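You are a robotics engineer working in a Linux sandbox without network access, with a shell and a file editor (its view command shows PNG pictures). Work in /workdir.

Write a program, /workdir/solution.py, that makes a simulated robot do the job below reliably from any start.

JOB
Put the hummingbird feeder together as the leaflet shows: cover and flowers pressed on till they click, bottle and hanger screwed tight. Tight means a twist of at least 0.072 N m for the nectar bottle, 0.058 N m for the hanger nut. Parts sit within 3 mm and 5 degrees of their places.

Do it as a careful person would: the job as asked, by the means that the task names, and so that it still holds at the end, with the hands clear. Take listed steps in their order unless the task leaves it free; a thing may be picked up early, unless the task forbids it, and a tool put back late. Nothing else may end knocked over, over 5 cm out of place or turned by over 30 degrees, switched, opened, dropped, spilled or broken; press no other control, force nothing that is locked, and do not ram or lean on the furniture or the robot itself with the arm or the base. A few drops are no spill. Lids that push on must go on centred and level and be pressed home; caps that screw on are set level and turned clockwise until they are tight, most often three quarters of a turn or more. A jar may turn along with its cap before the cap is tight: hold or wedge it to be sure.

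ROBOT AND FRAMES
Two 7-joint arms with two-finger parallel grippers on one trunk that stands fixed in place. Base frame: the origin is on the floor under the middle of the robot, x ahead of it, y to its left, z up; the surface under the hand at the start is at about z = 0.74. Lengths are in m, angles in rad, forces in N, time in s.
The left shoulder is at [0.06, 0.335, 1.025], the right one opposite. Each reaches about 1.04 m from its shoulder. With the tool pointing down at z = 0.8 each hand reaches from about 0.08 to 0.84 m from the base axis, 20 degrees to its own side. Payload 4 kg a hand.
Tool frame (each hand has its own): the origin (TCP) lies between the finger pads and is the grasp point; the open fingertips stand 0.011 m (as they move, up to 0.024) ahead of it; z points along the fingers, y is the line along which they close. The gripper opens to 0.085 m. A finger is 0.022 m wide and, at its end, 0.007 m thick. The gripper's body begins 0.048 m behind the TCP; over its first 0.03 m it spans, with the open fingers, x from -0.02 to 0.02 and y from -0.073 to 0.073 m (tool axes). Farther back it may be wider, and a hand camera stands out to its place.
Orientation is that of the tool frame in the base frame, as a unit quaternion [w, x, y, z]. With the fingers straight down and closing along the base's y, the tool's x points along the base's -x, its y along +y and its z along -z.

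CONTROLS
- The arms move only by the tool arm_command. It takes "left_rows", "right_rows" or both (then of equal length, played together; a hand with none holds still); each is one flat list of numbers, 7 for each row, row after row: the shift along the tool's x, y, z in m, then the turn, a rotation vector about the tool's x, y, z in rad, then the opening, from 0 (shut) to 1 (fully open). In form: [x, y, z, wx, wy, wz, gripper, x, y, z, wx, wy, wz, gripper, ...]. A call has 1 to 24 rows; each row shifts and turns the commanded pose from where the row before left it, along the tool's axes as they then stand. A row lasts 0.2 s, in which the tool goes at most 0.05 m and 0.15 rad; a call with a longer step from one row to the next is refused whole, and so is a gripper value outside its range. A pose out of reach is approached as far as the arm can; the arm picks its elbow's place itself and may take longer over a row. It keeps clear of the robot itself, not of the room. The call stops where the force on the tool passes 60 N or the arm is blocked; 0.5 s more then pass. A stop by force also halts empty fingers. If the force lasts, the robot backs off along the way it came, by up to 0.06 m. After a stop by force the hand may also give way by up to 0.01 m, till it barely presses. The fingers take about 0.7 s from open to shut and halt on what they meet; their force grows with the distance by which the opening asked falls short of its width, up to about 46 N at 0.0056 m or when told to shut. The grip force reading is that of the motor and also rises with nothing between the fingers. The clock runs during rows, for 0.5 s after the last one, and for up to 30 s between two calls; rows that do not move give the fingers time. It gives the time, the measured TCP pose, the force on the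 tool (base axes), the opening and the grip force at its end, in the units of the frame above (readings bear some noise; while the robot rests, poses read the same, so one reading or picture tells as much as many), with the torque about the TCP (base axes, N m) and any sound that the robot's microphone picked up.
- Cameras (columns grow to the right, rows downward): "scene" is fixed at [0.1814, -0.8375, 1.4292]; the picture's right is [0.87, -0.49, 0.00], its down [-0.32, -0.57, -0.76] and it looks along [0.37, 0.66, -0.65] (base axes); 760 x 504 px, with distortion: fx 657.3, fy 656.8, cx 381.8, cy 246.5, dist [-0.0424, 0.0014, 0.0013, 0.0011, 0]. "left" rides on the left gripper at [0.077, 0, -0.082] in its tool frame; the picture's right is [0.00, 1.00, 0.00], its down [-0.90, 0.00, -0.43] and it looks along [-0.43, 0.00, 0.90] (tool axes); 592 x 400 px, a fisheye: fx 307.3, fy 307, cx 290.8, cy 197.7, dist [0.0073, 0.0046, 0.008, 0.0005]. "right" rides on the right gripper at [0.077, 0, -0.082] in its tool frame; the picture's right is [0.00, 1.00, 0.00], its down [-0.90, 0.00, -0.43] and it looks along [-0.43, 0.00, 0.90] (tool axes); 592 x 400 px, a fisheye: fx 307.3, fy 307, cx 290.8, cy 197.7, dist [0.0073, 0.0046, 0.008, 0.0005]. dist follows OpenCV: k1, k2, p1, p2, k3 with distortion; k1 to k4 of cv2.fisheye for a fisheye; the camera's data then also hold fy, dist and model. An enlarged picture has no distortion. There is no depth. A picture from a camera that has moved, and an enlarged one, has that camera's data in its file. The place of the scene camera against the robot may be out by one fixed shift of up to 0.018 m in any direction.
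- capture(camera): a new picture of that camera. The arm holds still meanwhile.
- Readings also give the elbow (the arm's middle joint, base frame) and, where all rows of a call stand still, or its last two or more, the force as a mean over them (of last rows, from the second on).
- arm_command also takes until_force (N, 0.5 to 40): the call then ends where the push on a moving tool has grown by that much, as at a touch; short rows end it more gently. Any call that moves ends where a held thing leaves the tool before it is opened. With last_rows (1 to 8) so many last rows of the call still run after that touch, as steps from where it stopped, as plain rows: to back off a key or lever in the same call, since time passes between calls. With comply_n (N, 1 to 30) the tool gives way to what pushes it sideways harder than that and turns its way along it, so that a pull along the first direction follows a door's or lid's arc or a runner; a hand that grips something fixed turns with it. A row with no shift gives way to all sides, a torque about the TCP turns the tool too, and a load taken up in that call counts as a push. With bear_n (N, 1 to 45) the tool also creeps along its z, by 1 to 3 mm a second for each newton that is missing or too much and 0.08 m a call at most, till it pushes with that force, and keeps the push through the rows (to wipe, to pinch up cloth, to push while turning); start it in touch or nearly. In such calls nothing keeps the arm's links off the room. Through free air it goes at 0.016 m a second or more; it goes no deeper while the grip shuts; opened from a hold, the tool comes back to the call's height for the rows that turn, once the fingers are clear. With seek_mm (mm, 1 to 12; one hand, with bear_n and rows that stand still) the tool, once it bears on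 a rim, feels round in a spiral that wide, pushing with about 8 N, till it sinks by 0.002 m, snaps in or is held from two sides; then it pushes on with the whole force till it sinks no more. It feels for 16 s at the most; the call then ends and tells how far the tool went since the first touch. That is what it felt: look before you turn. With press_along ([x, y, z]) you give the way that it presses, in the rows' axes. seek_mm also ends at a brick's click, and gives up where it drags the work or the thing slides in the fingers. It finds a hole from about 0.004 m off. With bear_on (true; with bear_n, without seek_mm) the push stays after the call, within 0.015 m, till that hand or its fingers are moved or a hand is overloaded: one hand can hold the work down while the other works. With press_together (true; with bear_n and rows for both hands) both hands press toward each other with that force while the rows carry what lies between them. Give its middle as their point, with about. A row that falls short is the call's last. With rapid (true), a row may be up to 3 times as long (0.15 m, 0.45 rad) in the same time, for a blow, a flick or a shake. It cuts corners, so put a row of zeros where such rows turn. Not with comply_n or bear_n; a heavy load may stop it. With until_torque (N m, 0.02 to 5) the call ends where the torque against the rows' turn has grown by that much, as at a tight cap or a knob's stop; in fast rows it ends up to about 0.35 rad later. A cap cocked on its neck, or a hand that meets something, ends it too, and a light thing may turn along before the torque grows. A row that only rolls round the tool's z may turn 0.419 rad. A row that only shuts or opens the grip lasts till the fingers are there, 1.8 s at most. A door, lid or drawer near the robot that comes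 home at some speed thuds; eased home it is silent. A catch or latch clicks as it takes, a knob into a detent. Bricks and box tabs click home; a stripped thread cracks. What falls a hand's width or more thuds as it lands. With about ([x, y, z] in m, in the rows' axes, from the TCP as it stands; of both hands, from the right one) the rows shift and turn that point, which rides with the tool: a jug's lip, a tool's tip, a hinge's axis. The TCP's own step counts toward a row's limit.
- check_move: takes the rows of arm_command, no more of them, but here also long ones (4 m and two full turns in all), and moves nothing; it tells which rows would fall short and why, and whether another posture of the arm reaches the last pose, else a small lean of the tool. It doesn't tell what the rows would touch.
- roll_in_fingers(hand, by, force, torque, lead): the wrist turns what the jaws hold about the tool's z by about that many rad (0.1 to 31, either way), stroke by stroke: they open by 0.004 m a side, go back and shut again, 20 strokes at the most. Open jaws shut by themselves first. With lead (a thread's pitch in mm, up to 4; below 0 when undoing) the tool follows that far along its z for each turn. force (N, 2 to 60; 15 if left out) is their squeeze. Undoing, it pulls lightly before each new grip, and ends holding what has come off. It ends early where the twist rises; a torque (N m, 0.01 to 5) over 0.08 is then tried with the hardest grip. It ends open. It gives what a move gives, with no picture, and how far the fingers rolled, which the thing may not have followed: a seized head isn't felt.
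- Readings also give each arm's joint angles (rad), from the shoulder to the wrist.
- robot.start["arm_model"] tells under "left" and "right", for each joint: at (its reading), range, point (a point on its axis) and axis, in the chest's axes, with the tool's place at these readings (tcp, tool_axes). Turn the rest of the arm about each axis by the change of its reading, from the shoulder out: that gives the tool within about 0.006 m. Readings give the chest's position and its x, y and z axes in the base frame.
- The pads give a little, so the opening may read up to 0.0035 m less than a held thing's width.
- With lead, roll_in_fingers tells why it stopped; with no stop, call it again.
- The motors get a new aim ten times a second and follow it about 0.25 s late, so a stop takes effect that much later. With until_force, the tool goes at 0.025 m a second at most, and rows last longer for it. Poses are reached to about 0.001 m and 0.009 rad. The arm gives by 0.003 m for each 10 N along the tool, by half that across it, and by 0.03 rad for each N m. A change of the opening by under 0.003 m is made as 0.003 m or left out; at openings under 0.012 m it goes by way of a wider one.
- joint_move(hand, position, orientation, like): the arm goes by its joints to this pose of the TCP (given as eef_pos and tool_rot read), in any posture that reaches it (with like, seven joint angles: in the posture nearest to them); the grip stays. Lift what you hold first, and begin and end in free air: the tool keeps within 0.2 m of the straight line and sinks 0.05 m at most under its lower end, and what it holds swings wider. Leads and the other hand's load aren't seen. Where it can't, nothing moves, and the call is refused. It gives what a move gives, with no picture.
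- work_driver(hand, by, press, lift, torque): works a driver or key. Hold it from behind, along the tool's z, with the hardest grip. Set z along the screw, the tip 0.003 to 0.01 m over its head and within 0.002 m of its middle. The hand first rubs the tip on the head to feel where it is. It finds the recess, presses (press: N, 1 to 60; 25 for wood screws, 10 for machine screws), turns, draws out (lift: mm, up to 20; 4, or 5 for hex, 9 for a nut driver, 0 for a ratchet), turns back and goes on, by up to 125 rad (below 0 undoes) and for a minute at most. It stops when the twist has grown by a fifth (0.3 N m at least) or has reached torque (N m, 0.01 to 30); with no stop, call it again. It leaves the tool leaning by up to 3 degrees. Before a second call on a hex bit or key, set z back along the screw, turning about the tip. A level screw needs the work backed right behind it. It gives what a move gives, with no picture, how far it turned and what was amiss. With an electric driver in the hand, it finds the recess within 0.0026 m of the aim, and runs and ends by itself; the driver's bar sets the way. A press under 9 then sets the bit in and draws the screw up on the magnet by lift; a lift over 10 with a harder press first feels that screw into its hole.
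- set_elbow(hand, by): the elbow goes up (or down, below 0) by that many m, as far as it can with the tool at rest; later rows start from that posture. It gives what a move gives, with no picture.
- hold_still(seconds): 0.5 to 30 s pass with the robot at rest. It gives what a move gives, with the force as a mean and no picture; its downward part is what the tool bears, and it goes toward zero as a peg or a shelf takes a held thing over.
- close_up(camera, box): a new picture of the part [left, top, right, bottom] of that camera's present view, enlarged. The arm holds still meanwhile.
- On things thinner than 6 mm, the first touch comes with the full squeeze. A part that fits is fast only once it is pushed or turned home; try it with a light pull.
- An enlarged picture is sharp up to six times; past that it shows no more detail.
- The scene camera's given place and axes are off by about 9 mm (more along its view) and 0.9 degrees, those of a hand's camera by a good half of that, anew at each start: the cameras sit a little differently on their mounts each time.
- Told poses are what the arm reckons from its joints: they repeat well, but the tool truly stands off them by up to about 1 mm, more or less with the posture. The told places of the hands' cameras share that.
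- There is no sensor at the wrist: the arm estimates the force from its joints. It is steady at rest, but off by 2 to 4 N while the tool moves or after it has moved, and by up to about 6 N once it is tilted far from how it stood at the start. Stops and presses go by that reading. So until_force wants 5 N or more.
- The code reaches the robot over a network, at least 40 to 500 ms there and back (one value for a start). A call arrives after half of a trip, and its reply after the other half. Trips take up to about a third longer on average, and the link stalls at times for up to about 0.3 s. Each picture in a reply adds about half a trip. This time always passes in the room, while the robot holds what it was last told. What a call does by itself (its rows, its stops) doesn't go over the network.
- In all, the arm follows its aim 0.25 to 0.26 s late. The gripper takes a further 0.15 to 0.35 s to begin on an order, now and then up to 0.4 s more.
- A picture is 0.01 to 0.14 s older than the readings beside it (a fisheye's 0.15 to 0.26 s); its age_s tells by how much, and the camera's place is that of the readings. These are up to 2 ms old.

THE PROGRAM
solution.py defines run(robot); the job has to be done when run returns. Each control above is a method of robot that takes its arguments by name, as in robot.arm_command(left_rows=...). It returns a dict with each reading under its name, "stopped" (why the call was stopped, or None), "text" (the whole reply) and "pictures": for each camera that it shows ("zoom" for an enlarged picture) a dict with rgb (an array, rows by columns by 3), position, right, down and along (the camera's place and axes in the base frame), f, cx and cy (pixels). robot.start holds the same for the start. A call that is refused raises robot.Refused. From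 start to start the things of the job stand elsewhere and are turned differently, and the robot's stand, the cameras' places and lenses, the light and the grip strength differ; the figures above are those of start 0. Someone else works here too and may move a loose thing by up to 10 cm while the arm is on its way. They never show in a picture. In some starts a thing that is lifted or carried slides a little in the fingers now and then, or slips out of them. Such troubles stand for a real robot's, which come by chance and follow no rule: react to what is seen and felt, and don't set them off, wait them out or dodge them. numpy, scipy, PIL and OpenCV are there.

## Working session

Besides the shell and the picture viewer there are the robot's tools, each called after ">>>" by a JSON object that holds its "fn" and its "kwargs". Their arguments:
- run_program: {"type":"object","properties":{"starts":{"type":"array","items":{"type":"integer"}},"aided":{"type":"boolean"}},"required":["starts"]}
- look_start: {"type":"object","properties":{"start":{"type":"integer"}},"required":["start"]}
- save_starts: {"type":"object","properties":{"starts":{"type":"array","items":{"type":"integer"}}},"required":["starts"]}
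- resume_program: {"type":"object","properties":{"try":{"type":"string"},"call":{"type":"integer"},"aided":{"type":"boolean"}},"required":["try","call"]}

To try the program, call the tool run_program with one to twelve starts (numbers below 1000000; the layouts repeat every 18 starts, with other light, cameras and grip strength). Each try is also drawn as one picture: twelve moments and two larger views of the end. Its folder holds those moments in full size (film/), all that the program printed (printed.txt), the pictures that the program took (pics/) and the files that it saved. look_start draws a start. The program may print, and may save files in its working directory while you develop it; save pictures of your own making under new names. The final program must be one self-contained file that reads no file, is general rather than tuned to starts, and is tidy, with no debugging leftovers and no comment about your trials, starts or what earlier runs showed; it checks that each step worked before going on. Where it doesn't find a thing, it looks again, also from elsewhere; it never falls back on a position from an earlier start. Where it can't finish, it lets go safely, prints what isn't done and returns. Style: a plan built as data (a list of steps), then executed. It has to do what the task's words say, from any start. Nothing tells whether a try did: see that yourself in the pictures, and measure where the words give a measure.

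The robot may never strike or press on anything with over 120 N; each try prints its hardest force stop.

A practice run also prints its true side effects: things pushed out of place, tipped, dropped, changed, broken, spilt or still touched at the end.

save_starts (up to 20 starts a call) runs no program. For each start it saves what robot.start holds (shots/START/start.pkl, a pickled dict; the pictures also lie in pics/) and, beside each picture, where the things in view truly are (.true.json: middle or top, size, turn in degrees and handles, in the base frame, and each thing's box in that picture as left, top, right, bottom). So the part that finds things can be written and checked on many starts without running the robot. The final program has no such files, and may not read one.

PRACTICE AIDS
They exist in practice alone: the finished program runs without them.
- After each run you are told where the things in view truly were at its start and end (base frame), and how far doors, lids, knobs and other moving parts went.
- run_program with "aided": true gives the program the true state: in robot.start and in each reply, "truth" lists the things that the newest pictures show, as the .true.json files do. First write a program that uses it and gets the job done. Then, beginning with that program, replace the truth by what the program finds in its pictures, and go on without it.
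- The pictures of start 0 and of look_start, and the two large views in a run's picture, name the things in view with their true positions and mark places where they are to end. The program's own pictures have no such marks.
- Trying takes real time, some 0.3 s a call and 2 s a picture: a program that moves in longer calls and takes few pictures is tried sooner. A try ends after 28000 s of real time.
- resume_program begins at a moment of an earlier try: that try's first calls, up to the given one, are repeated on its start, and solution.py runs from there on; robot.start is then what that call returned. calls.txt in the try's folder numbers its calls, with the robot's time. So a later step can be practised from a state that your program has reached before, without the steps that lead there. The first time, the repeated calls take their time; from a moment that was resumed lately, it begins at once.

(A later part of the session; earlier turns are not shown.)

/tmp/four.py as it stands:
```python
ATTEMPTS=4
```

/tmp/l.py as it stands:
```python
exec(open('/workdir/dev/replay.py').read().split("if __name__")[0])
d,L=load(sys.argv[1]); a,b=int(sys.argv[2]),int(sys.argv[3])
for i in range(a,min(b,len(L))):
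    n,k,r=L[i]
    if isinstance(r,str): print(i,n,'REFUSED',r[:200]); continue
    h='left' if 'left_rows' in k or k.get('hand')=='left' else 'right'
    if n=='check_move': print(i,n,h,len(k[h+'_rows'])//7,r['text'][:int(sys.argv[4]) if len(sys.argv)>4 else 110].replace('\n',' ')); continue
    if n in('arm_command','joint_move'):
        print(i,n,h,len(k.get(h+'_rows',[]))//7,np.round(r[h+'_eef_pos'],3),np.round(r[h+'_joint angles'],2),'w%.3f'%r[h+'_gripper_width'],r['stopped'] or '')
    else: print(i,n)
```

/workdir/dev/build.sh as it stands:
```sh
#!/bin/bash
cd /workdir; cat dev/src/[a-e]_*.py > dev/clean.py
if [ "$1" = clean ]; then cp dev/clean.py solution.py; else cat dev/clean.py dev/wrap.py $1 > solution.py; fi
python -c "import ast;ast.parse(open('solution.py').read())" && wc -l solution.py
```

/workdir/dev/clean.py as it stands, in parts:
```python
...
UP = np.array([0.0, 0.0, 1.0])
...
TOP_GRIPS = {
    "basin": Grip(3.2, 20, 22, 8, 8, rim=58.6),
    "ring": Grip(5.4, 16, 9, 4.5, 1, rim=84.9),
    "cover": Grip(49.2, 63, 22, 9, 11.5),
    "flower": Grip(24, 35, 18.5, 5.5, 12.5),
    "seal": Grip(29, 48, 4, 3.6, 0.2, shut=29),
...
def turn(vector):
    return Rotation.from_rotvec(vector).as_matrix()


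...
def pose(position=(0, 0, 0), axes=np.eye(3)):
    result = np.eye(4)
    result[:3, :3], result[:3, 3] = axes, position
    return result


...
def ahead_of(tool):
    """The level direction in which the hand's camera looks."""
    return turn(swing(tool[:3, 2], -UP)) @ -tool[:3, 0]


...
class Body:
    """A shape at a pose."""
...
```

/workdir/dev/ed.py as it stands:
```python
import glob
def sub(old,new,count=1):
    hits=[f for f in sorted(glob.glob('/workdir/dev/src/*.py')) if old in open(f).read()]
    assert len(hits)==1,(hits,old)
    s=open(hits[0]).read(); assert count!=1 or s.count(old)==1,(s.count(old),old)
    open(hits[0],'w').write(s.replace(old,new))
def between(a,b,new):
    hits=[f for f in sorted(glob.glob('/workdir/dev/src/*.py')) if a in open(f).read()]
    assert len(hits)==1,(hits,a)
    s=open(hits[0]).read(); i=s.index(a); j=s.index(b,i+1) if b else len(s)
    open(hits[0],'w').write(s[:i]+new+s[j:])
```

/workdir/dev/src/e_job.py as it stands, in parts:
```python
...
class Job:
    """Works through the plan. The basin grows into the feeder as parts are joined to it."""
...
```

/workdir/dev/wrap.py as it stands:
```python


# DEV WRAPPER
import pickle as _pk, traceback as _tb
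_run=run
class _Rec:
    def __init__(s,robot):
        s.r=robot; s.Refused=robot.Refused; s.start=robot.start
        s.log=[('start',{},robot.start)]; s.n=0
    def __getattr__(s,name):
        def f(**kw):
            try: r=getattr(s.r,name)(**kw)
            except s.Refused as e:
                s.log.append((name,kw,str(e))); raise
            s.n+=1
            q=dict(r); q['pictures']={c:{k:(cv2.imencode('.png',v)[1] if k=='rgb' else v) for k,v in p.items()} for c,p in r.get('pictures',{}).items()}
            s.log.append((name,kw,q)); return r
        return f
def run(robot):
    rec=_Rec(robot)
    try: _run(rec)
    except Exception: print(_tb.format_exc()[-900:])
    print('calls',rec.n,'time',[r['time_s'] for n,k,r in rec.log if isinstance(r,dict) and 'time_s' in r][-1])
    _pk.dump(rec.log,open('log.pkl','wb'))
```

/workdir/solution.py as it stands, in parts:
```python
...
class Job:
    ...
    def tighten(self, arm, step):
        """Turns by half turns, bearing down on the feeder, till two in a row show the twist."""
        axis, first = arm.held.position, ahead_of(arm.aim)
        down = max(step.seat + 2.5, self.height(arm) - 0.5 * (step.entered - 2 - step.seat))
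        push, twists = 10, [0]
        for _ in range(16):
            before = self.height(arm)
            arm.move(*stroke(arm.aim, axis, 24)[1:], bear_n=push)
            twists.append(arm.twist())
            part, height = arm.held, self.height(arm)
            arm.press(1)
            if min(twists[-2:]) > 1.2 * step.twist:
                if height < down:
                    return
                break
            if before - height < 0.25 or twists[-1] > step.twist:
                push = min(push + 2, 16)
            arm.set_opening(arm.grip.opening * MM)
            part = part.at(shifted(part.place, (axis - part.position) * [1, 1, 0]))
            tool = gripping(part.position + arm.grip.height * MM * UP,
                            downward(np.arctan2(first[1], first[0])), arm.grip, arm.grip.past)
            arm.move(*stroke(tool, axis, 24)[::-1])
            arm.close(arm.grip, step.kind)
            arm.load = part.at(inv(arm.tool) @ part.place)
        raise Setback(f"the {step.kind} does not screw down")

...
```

>>> {"fn": "resume_program", "kwargs": {"try": "049_start502", "call": 598}}

```text
start 502: the program ran to its end; ended at 1274 s after 128 calls; force stops 0; side effects: none; picture: runs/050_start502/film.png
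truly, at the start (base frame, m): feeder basin middle [0.515, -0.028, 0.754], turned -178.0 degrees; perch ring middle [0.601, 0.152, 0.747], turned -84.0 degrees; bottle seal middle [0.356, 0.125, 0.744], turned 59.0 degrees; rain guard middle [0.707, -0.515, 0.757], turned -98.0 degrees; ant moat middle [0.605, 0.345, 0.75], turned -16.0 degrees; basin cover middle [0.585, -0.339, 0.756], turned -96.0 degrees; feeder flower middle [0.474, -0.421, 0.751], turned -2.0 degrees; feeder flower middle [0.457, -0.503, 0.751], turned -164.0 degrees; feeder flower middle [0.355, -0.075, 0.751], turned -132.0 degrees; feeder flower middle [0.662, -0.145, 0.751], turned 41.0 degrees; feeder flower middle [0.344, -0.136, 0.751], turned 170.0 degrees; feeder flower middle [0.549, -0.19, 0.751], turned -168.0 degrees; nectar bottle middle [0.47, 0.327, 0.769], turned 160.0 degrees; hanger nut middle [0.626, -0.019, 0.748], turned 37.0 degrees; flower holder middle [0.435, -0.295, 0.749], turned -90.0 degrees; leaflet middle [0.849, -0.075, 0.873], turned -97.0 degrees
truly, at the end (base frame, m): feeder basin middle [0.516, -0.023, 0.754], turned -146.0 degrees; perch ring middle [0.516, -0.024, 0.753], turned -51.0 degrees; bottle seal middle [0.516, -0.022, 0.776], turned 89.0 degrees; rain guard middle [0.516, -0.023, 0.899], turned -70.0 degrees; ant moat middle [0.516, -0.022, 0.926], turned 12.0 degrees; basin cover middle [0.516, -0.023, 0.777], turned -73.0 degrees; feeder flower middle [0.486, -0.056, 0.772], turned 88.0 degrees; feeder flower middle [0.547, 0.01, 0.772], turned 166.0 degrees; feeder flower middle [0.472, -0.013, 0.772], turned -102.0 degrees; feeder flower middle [0.529, -0.066, 0.772], turned 54.0 degrees; feeder flower middle [0.503, 0.02, 0.772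], turned -159.0 degrees; feeder flower middle [0.56, -0.033, 0.772], turned -133.0 degrees; nectar bottle middle [0.516, -0.023, 0.862], turned 142.0 degrees; hanger nut middle [0.516, -0.023, 0.955], turned -165.0 degrees; flower holder middle [0.434, -0.295, 0.749], turned -90.0 degrees
The feeder is together.
calls 128 time 1274.1
```

```bash
cd /workdir; sed -i "s/print(i,n,h,len(k.get(h+'_rows',\[\]))\/\/7,np.round(r\[h+'_eef_pos'\],3),/print(i,n,h,len(k.get(h+'_rows',[]))\/\/7,np.round(r[h+'_eef_pos'],3),'el',round(r[h+'_elbow'][2],2),/; s/if n in('arm_command','joint_move')/if n in('arm_command','joint_move','set_elbow')/" /tmp/l.py; python /tmp/l.py 050_start502 24 66 60 | cut -c1-170
```

```text
24 arm_command right 6 [ 0.46 -0.3   1.06] el 1.4 [-0.74  0.48 -1.25  1.54  0.45  1.45  2.53] w0.085 
25 hold_still
26 capture
27 close_up
28 check_move left 12 every row is in reach
29 arm_command left 12 [0.38 0.46 1.06] el 1.44 [-0.96  0.13 -0.65  1.7   0.08  1.33  1.87] w0.085 
30 check_move right 14 every row is in reach
31 arm_command right 24 [ 0.597 -0.159  0.901] el 1.33 [ 0.01  0.77 -0.33  1.26 -0.    1.15 -0.14] w0.035 
32 arm_command right 11 [ 0.663 -0.091  0.824] el 1.24 [ 0.2   1.03 -0.04  0.95 -0.32  1.21 -1.4 ] w0.035 
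33 hold_still
34 close_up
35 check_move right 4 every row is in reach
36 arm_command right 2 [ 0.663 -0.092  0.827] el 1.25 [ 0.2   1.01 -0.04  0.98 -0.32  1.18 -1.4 ] w0.035 
37 arm_command right 2 [ 0.657 -0.072  0.77 ] el 1.22 [ 0.23  1.08 -0.04  1.02 -0.34  1.06 -1.39] w0.035 
38 arm_command right 1 [ 0.657 -0.072  0.77 ] el 1.22 [ 0.23  1.08 -0.04  1.02 -0.34  1.06 -1.39] w0.021 
39 check_move right 12 every row is in reach
40 arm_command right 6 [ 0.645 -0.026  0.798] el 1.24 [ 0.16  1.05 -0.22  1.1  -0.35  0.97 -1.01] w0.021 
41 arm_command right 6 [0.63  0.03  0.858] el 1.25 [ 0.06  1.01 -0.46  1.17 -0.37  0.89 -0.55] w0.021 
42 arm_command right 6 [0.578 0.051 0.947] el 1.28 [-0.15  0.92 -0.78  1.41 -0.38  0.74 -0.05] w0.021 
43 arm_command right 6 [0.505 0.063 0.981] el 1.22 [-0.42  1.09 -1.22  1.76 -0.3   0.39  0.61] w0.021 
44 arm_command right 6 [0.431 0.076 0.971] el 1.07 [-0.5   1.48 -1.43  2.05  0.05  0.03  1.11] w0.021 
45 arm_command right 4 [0.381 0.084 0.97 ] el 0.97 [-0.49  1.71 -1.44  2.19  0.37 -0.15  1.39] w0.021 
46 check_move left 15 every row is in reach
47 arm_command left 13 [0.381 0.1   1.071] el 1.44 [ 0.64  0.21  0.02  1.54 -0.    1.4  -0.6 ] w0.038 
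48 hold_still
49 close_up
50 check_move left 4 every row is in reach
51 arm_command left 2 [0.384 0.104 1.07 ] el 1.44 [ 0.6   0.2   0.02  1.55 -0.03  1.39 -0.52] w0.038 
52 arm_command left 2 [0.382 0.103 1.011] el 1.43 [ 0.6   0.24  0.01  1.7  -0.03  1.2  -0.53] w0.038 
53 arm_command left 1 [0.382 0.103 1.011] el 1.43 [ 0.6   0.24  0.01  1.7  -0.03  1.2  -0.52] w0.005 
54 arm_command right 1 [0.381 0.084 0.97 ] el 0.97 [-0.49  1.7  -1.43  2.2   0.37 -0.16  1.39] w0.035 
55 arm_command right 3 [ 0.38  -0.016  0.971] el 0.96 [-0.81  1.74 -1.45  2.26  0.4   0.1   1.38] w0.035 
56 check_move right 13 every row is in reach
57 arm_command right 6 [ 0.38  -0.202  1.009] el 1.25 [-1.24  1.03 -1.66  2.07  0.22  0.83  1.17] w0.035 
58 arm_command right 6 [ 0.38  -0.423  1.054] el 1.37 [-1.42  0.62 -1.68  1.7   0.49  1.48  1.26] w0.035 
59 arm_command right 1 [ 0.381 -0.459  1.061] el 1.38 [-1.43  0.57 -1.66  1.68  0.57  1.52  1.29] w0.035 
60 check_move left 12 every row is in reach
61 arm_command left 6 [ 0.495 -0.027  1.012] el 1.36 [ 0.72  0.64  0.07  1.06 -0.04  1.44 -0.92] w0.005 
62 hold_still
63 close_up
64 arm_command left 4 [ 0.514 -0.021  0.992] el 1.36 [ 0.69  0.67  0.07  1.07 -0.04  1.39 -0.89] w0.005 
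65 arm_command left 1 [ 0.514 -0.023  0.992] el 1.35 [ 0.7   0.67  0.07  1.07 -0.04  1.39 -0.9 ] w0.005 
```

```bash
cd /workdir; cp /tmp/state.py /tmp/state_a.py; cat >> /tmp/state_a.py <<'EOF'
_i2=Job.__init__
def _init2(self,robot):
    _i2(self,robot); b=self.bench; a=b.arms[0]
    b.things=[t for t in b.things if t.kind!='nut']
    w=ahead_of(a.tool)
    a.grip=TOP_GRIPS['nut']; a.opening=0
    a.load=Body('nut',inv(a.tool)@pose((0.503,0.2,0.868),turn(np.arctan2(w[1],w[0])*UP)))
Job.__init__=_init2
LOWEST_ELBOW=1.02
EOF
dev/build.sh /tmp/state_a.py
```

```text
2009 solution.py
```

>>> {"fn": "resume_program", "kwargs": {"try": "049_start502", "call": 622}}

```text
start 502: the program ran to its end; ended at 1312 s after 117 calls; force stops 0; side effects: none; picture: runs/051_start502/film.png
truly, at the start (base frame, m): feeder basin middle [0.515, -0.028, 0.754], turned -178.0 degrees; perch ring middle [0.601, 0.152, 0.747], turned -84.0 degrees; bottle seal middle [0.356, 0.125, 0.744], turned 59.0 degrees; rain guard middle [0.707, -0.515, 0.757], turned -98.0 degrees; ant moat middle [0.605, 0.345, 0.75], turned -16.0 degrees; basin cover middle [0.585, -0.339, 0.756], turned -96.0 degrees; feeder flower middle [0.474, -0.421, 0.751], turned -2.0 degrees; feeder flower middle [0.457, -0.503, 0.751], turned -164.0 degrees; feeder flower middle [0.355, -0.075, 0.751], turned -132.0 degrees; feeder flower middle [0.662, -0.145, 0.751], turned 41.0 degrees; feeder flower middle [0.344, -0.136, 0.751], turned 170.0 degrees; feeder flower middle [0.549, -0.19, 0.751], turned -168.0 degrees; nectar bottle middle [0.47, 0.327, 0.769], turned 160.0 degrees; hanger nut middle [0.626, -0.019, 0.748], turned 37.0 degrees; flower holder middle [0.435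, -0.295, 0.749], turned -90.0 degrees; leaflet middle [0.849, -0.075, 0.873], turned -97.0 degrees
truly, at the end (base frame, m): feeder basin middle [0.516, -0.022, 0.754], turned -145.0 degrees; perch ring middle [0.516, -0.023, 0.753], turned -49.0 degrees; bottle seal middle [0.516, -0.021, 0.776], turned 90.0 degrees; rain guard middle [0.516, -0.022, 0.899], turned -69.0 degrees; ant moat middle [0.516, -0.022, 0.926], turned 13.0 degrees; basin cover middle [0.516, -0.022, 0.777], turned -72.0 degrees; feeder flower middle [0.486, -0.056, 0.772], turned 89.0 degrees; feeder flower middle [0.546, 0.012, 0.772], turned 167.0 degrees; feeder flower middle [0.472, -0.013, 0.772], turned -101.0 degrees; feeder flower middle [0.53, -0.065, 0.772], turned 55.0 degrees; feeder flower middle [0.502, 0.021, 0.772], turned -158.0 degrees; feeder flower middle [0.56, -0.031, 0.772], turned -132.0 degrees; nectar bottle middle [0.516, -0.022, 0.862], turned 143.0 degrees; hanger nut middle [0.516, -0.022, 0.955], turned -165.0 degrees; flower holder middle [0.434, -0.295, 0.749], turned -90.0 degrees
The feeder is together.
calls 117 time 1311.5
```

```bash
cd /workdir; python /tmp/l.py 051_start502 1 66 50 | grep -v -e hold_still -e close_up -e capture -e "every row" | cut -c1-150
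```

```text
1 arm_command right 1 [ 0.384 -0.253  0.994] el 1.15 [-0.48  1.27 -2.23  1.89 -2.12 -2.05  3.06] w0.047 
2 check_move right 7 right hand would fall short: row 2, 3, 4, 5, 6, 7 
3 check_move right 9 right hand would fall short: row 4, 5, 6, 7, 8, 9 
4 check_move right 9 right hand would fall short: row 2, 3, 4, 5, 6, 7 
5 check_move right 7 right hand would fall short: row 2, 3, 4, 5, 6, 7 
6 arm_command right 3 [ 0.382 -0.252  1.004] el 1.16 [-0.48  1.25 -2.23  1.87 -2.13 -2.05  3.06] w0.047 
7 joint_move right 0 [ 0.38 -0.46  1.06] el 1.44 [-0.92  0.13 -0.61  1.7   0.08  1.33  1.88] w0.047 
9 arm_command left 4 [0.5   0.2   0.808] el 1.35 [ 0.09  0.7  -0.3   1.75  0.28  0.76  0.51] w0.005 
10 arm_command left 9 [0.5   0.199 0.783] el 1.34 [ 0.1   0.74 -0.28  1.77  0.3   0.7   0.49] w0.005 stopped in row 9 (left hand): the force on the to
11 arm_command left 1 [0.5   0.199 0.783] el 1.34 [ 0.1   0.74 -0.28  1.77  0.3   0.7   0.49] w0.038 
12 arm_command left 2 [0.501 0.199 0.833] el 1.36 [ 0.08  0.65 -0.32  1.73  0.26  0.83  0.52] w0.038 
14 arm_command left 11 [0.381 0.46  1.06 ] el 1.44 [-0.74  0.12 -0.4   1.7   0.05  1.34  1.9 ] w0.038 
15 joint_move left 0 [0.381 0.46  1.059] el 1.44 [-0.95  0.14 -0.65  1.7   0.09  1.33  1.86] w0.038 
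16 joint_move right 0 [ 0.38  -0.459  1.06 ] el 1.44 [-0.92  0.13 -0.61  1.7   0.08  1.33  1.88] w0.047 
18 arm_command right 14 [0.499 0.042 1.052] el 1.33 [ 0.44  0.76 -0.72  0.84  0.48  1.67  0.88] w0.085 
22 arm_command left 14 [0.638 0.271 1.062] el 1.38 [-0.35  0.57 -0.87  1.28  0.61  1.22  2.53] w0.085 
26 arm_command right 12 [ 0.64  -0.27   1.059] el 1.36 [-0.42  0.65 -1.06  1.27  0.74  1.28  2.45] w0.085 
30 arm_command left 6 [0.46 0.3  1.06] el 1.42 [-0.63  0.38 -1.02  1.53  0.33  1.42  2.65] w0.085 
35 arm_command right 6 [ 0.461 -0.3    1.059] el 1.4 [-0.74  0.47 -1.24  1.54  0.45  1.45  2.53] w0.085 
40 arm_command right 12 [ 0.38  -0.461  1.06 ] el 1.44 [-1.17  0.18 -0.91  1.69  0.14  1.34  1.81] w0.085 
42 arm_command left 16 [0.5   0.199 0.844] el 1.37 [ 0.07  0.62 -0.33  1.75  0.26  0.82  0.52] w0.038 
46 arm_command left 2 [0.5   0.2   0.844] el 1.37 [ 0.06  0.62 -0.33  1.75  0.27  0.82  0.52] w0.038 
47 arm_command left 2 [0.499 0.2   0.783] el 1.34 [ 0.1   0.73 -0.29  1.8   0.31  0.66  0.48] w0.038 
48 arm_command left 1 [0.499 0.2   0.784] el 1.34 [ 0.1   0.73 -0.29  1.8   0.31  0.66  0.48] w0.005 
50 arm_command left 23 [ 0.495 -0.027  1.012] el 1.36 [ 0.72  0.64  0.07  1.05 -0.05  1.45 -0.92] w0.005 
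53 arm_command left 4 [ 0.515 -0.023  0.992] el 1.35 [ 0.69  0.68  0.07  1.06 -0.04  1.4  -0.89] w0.005 
54 arm_command left 1 [ 0.515 -0.023  0.992] el 1.35 [ 0.69  0.68  0.07  1.06 -0.04  1.4  -0.89] w0.005 
55 arm_command left 1 [ 0.515 -0.021  0.992] el 1.35 [ 0.69  0.68  0.07  1.06 -0.04  1.4  -0.89] w0.005 
56 arm_command left 4 [ 0.516 -0.022  0.984] el 1.35 [ 0.69  0.68  0.07  1.08 -0.05  1.38 -0.88] w0.005 stopped in row 4 (left hand): the force on the
57 arm_command left 23 [ 0.516 -0.022  0.982] el 1.33 [ 0.38  0.77 -0.64  1.05  0.44  1.44  1.96] w0.005 
60 arm_command left 8 [ 0.515 -0.022  0.983] el 1.33 [ 0.38  0.77 -0.64  1.05  0.44  1.45  1.96] w0.005 
61 arm_command left 1 [ 0.516 -0.022  0.983] el 1.33 [ 0.38  0.77 -0.64  1.05  0.44  1.45  1.96] w0.038 
62 arm_command left 24 [ 0.516 -0.022  0.982] el 1.35 [ 0.69  0.69  0.07  1.07 -0.05  1.39 -0.88] w0.038 
63 arm_command left 1 [ 0.515 -0.022  0.983] el 1.35 [ 0.69  0.69  0.07  1.07 -0.04  1.39 -0.88] w0.005 
64 arm_command left 23 [ 0.515 -0.022  0.982] el 1.33 [ 0.37  0.76 -0.64  1.06  0.43  1.43  1.96] w0.005 
```

```bash
cd /workdir; dev/build.sh; python dev/state.py 049_start505 1 | tail -1; cat /tmp/four.py >> /tmp/state.py; printf '\nLOWEST_ELBOW=1.0\n' >> /tmp/state.py; dev/build.sh /tmp/state.py
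```

```text
1988 solution.py
resume at call 577 (now 578)
2001 solution.py
```

>>> {"fn": "resume_program", "kwargs": {"try": "049_start505", "call": 636}}

```text
start 505: the program ran to its end; ended at 1118 s after 130 calls; force stops 0; side effects: none; picture: runs/052_start505/film.png
truly, at the start (base frame, m): feeder basin middle [0.662, -0.068, 0.754], turned -105.0 degrees; perch ring middle [0.653, 0.132, 0.747], turned 87.0 degrees; bottle seal middle [0.428, -0.251, 0.744], turned -72.0 degrees; rain guard middle [0.562, -0.494, 0.757], turned -126.0 degrees; ant moat middle [0.523, 0.129, 0.75], turned -9.0 degrees; basin cover middle [0.773, -0.244, 0.756], turned -99.0 degrees; feeder flower middle [0.475, -0.095, 0.751], turned -127.0 degrees; feeder flower middle [0.657, -0.376, 0.751], turned 100.0 degrees; feeder flower middle [0.453, -0.361, 0.751], turned -45.0 degrees; feeder flower middle [0.801, -0.378, 0.751], turned -94.0 degrees; feeder flower middle [0.529, -0.022, 0.751], turned 105.0 degrees; feeder flower middle [0.473, -0.033, 0.751], turned 18.0 degrees; nectar bottle middle [0.894, 0.178, 0.769], turned 12.0 degrees; hanger nut middle [0.606, 0.259, 0.748], turned -94.0 degrees; flower holder middle [0.535, -0.295, 0.749], turned -90.0 degrees
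truly, at the end (base frame, m): feeder basin middle [0.64, -0.074, 0.754], turned 111.0 degrees; perch ring middle [0.64, -0.074, 0.753], turned -31.0 degrees; bottle seal middle [0.641, -0.075, 0.776], turned 145.0 degrees; rain guard middle [0.641, -0.074, 0.899], turned -71.0 degrees; ant moat middle [0.641, -0.074, 0.926], turned 14.0 degrees; basin cover middle [0.64, -0.074, 0.777], turned 111.0 degrees; feeder flower middle [0.596, -0.067, 0.772], turned 82.0 degrees; feeder flower middle [0.624, -0.032, 0.772], turned -46.0 degrees; feeder flower middle [0.669, -0.039, 0.772], turned -176.0 degrees; feeder flower middle [0.612, -0.109, 0.772], turned 108.0 degrees; feeder flower middle [0.657, -0.116, 0.772], turned -148.0 degrees; nectar bottle middle [0.64, -0.074, 0.862], turned -60.0 degrees; hanger nut middle [0.64, -0.074, 0.955], turned -105.0 degrees; flower holder middle [0.535, -0.295, 0.749], turned -90.0 degrees
The feeder is together.
calls 130 time 1118.0
```

```bash
cd /workdir; python /tmp/l.py 052_start505 28 85 50 | grep -v -e hold_still -e close_up -e capture -e "every row" | cut -c1-150
```

```text
31 arm_command right 12 [ 0.38  -0.461  1.059] el 1.44 [-1.06  0.16 -0.78  1.7   0.11  1.34  1.84] w0.085 
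33 arm_command left 14 [ 0.487 -0.133  0.826] el 1.22 [ 0.81  1.09 -0.46  0.9   0.72  1.41  0.98] w0.036 
37 arm_command left 2 [ 0.488 -0.138  0.826] el 1.22 [ 0.82  1.09 -0.46  0.89  0.72  1.4   0.98] w0.036 
38 arm_command left 2 [ 0.5   -0.121  0.769] el 1.2 [ 0.77  1.15 -0.47  0.97  0.77  1.29  0.95] w0.036 
39 arm_command left 1 [ 0.5   -0.121  0.77 ] el 1.2 [ 0.77  1.15 -0.47  0.97  0.77  1.29  0.95] w0.021 
41 arm_command left 6 [ 0.512 -0.076  0.8  ] el 1.28 [ 0.4   0.92 -0.6   1.46  0.7   0.75  0.87] w0.021 
42 arm_command left 6 [ 0.529 -0.01   0.8  ] el 1.2 [-0.3   1.16 -1.    1.78  0.62  0.26  1.15] w0.021 
43 arm_command left 6 [0.47  0.008 0.878] el 1.01 [-0.69  1.63 -1.37  1.96  0.58  0.28  1.3 ] w0.021 
44 arm_command left 3 [0.44  0.017 0.931] el 0.9 [-0.78  1.88 -1.5   2.03  0.52  0.33  1.35] w0.021 
45 set_elbow left 0 [0.44  0.017 0.931] el 0.98 [-0.76  1.7  -1.32  2.02 -0.28  0.33  2.09] w0.021 
47 arm_command right 13 [0.442 0.001 1.03 ] el 1.4 [ 0.83  0.49  0.21  1.27 -0.1   1.4  -0.64] w0.038 
51 arm_command right 2 [0.445 0.001 1.031] el 1.39 [ 0.81  0.51  0.2   1.23 -0.12  1.44 -0.61] w0.038 
52 arm_command right 2 [0.442 0.    0.972] el 1.39 [ 0.81  0.54  0.19  1.38 -0.12  1.25 -0.61] w0.038 
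53 arm_command right 1 [0.442 0.    0.972] el 1.39 [ 0.81  0.54  0.19  1.38 -0.12  1.25 -0.61] w0.005 
54 arm_command left 1 [0.441 0.017 0.931] el 0.98 [-0.76  1.7  -1.32  2.02 -0.28  0.33  2.09] w0.035 
55 set_elbow left 0 [0.441 0.017 0.931] el 1.06 [-0.7   1.51 -1.12  2.02 -0.89  0.49  2.66] w0.035 
56 arm_command left 3 [0.441 0.118 0.93 ] el 1.11 [-0.88  1.38 -0.97  1.98 -0.74  0.78  2.54] w0.035 
58 arm_command left 6 [0.415 0.26  0.984] el 1.37 [-1.05  0.62 -0.86  1.93 -0.49  1.09  2.1 ] w0.035 
59 arm_command left 6 [0.384 0.431 1.05 ] el 1.44 [-1.04  0.18 -0.73  1.71 -0.01  1.33  1.89] w0.035 
60 arm_command left 1 [0.38 0.46 1.06] el 1.44 [-1.02  0.14 -0.71  1.7   0.09  1.33  1.86] w0.035 
62 arm_command right 12 [ 0.635 -0.092  1.013] el 1.31 [ 0.37  0.83 -0.05  0.7   0.04  1.62  0.91] w0.005 
65 arm_command right 3 [ 0.642 -0.075  0.993] el 1.28 [ 0.39  0.91 -0.05  0.6   0.02  1.66  0.89] w0.005 
66 arm_command right 1 [ 0.641 -0.073  0.993] el 1.28 [ 0.39  0.91 -0.05  0.6   0.02  1.66  0.89] w0.005 
67 arm_command right 1 [ 0.641 -0.074  0.993] el 1.28 [ 0.39  0.91 -0.05  0.6   0.02  1.66  0.89] w0.005 
68 arm_command right 4 [ 0.642 -0.073  0.984] el 1.28 [ 0.39  0.91 -0.06  0.64  0.03  1.63  0.89] w0.005 stopped in row 4 (right hand): the force on t
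69 arm_command right 23 [ 0.639 -0.074  0.983] el 1.3 [ 0.6   0.85  0.52  0.81 -0.38  1.53 -2.06] w0.005 
72 arm_command right 8 [ 0.638 -0.074  0.983] el 1.3 [ 0.6   0.86  0.52  0.8  -0.38  1.54 -2.06] w0.005 
73 arm_command right 1 [ 0.638 -0.074  0.982] el 1.3 [ 0.6   0.85  0.52  0.82 -0.38  1.52 -2.06] w0.038 
74 arm_command right 24 [ 0.64  -0.074  0.982] el 1.3 [ 0.38  0.86 -0.09  0.74  0.08  1.54  0.87] w0.038 
75 arm_command right 1 [ 0.64  -0.074  0.982] el 1.3 [ 0.38  0.86 -0.09  0.74  0.07  1.54  0.87] w0.005 
76 arm_command right 23 [ 0.64  -0.074  0.981] el 1.29 [ 0.57  0.88  0.48  0.74 -0.36  1.58 -2.08] w0.005 
79 arm_command right 8 [ 0.64  -0.074  0.981] el 1.29 [ 0.57  0.88  0.48  0.74 -0.36  1.59 -2.08] w0.005 
80 arm_command right 1 [ 0.64  -0.074  0.981] el 1.29 [ 0.57  0.88  0.48  0.74 -0.36  1.59 -2.08] w0.038 
81 arm_command right 24 [ 0.64  -0.074  0.983] el 1.3 [ 0.37  0.87 -0.12  0.73  0.09  1.55  0.85] w0.038 
82 arm_command right 1 [ 0.64  -0.074  0.982] el 1.3 [ 0.37  0.87 -0.12  0.73  0.09  1.55  0.86] w0.005 
83 arm_command right 23 [ 0.641 -0.074  0.982] el 1.29 [ 0.56  0.88  0.45  0.74 -0.34  1.57 -2.09] w0.005 
```

```bash
cd /workdir; cat > /tmp/e3.py <<'EOF'
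exec(open('/workdir/dev/ed.py').read())
sub('''                if height < down:
                    return
                break
''','''                if height >= down:
                    break
                print(f"The {step.kind} is tight, at {min(twists[-2:]):.3f} N m or more.")
                return
''')
EOF
python /tmp/e3.py; dev/build.sh clean; cp solution.py dev/final_a.py; awk 'length>100' solution.py; grep -n -i -E "truth|pickle|open\(|WRAPPER|start [0-9]" solution.py; tail -14 solution.py
```

```text
1965 solution.py
        self.bench.replace(self.feeder, self.feeder.joined(self.seated(part, seat, step.seat)))


def run(robot):
    job = Job(robot)
    job.work()
    try:
        job.clear_hands()
    except Setback as setback:
        print(f"while clearing the hands: {setback}")
    if job.steps:
        print("Not done:", ", ".join(step.kind for step in job.steps))
    else:
        print("The feeder is together.")
```

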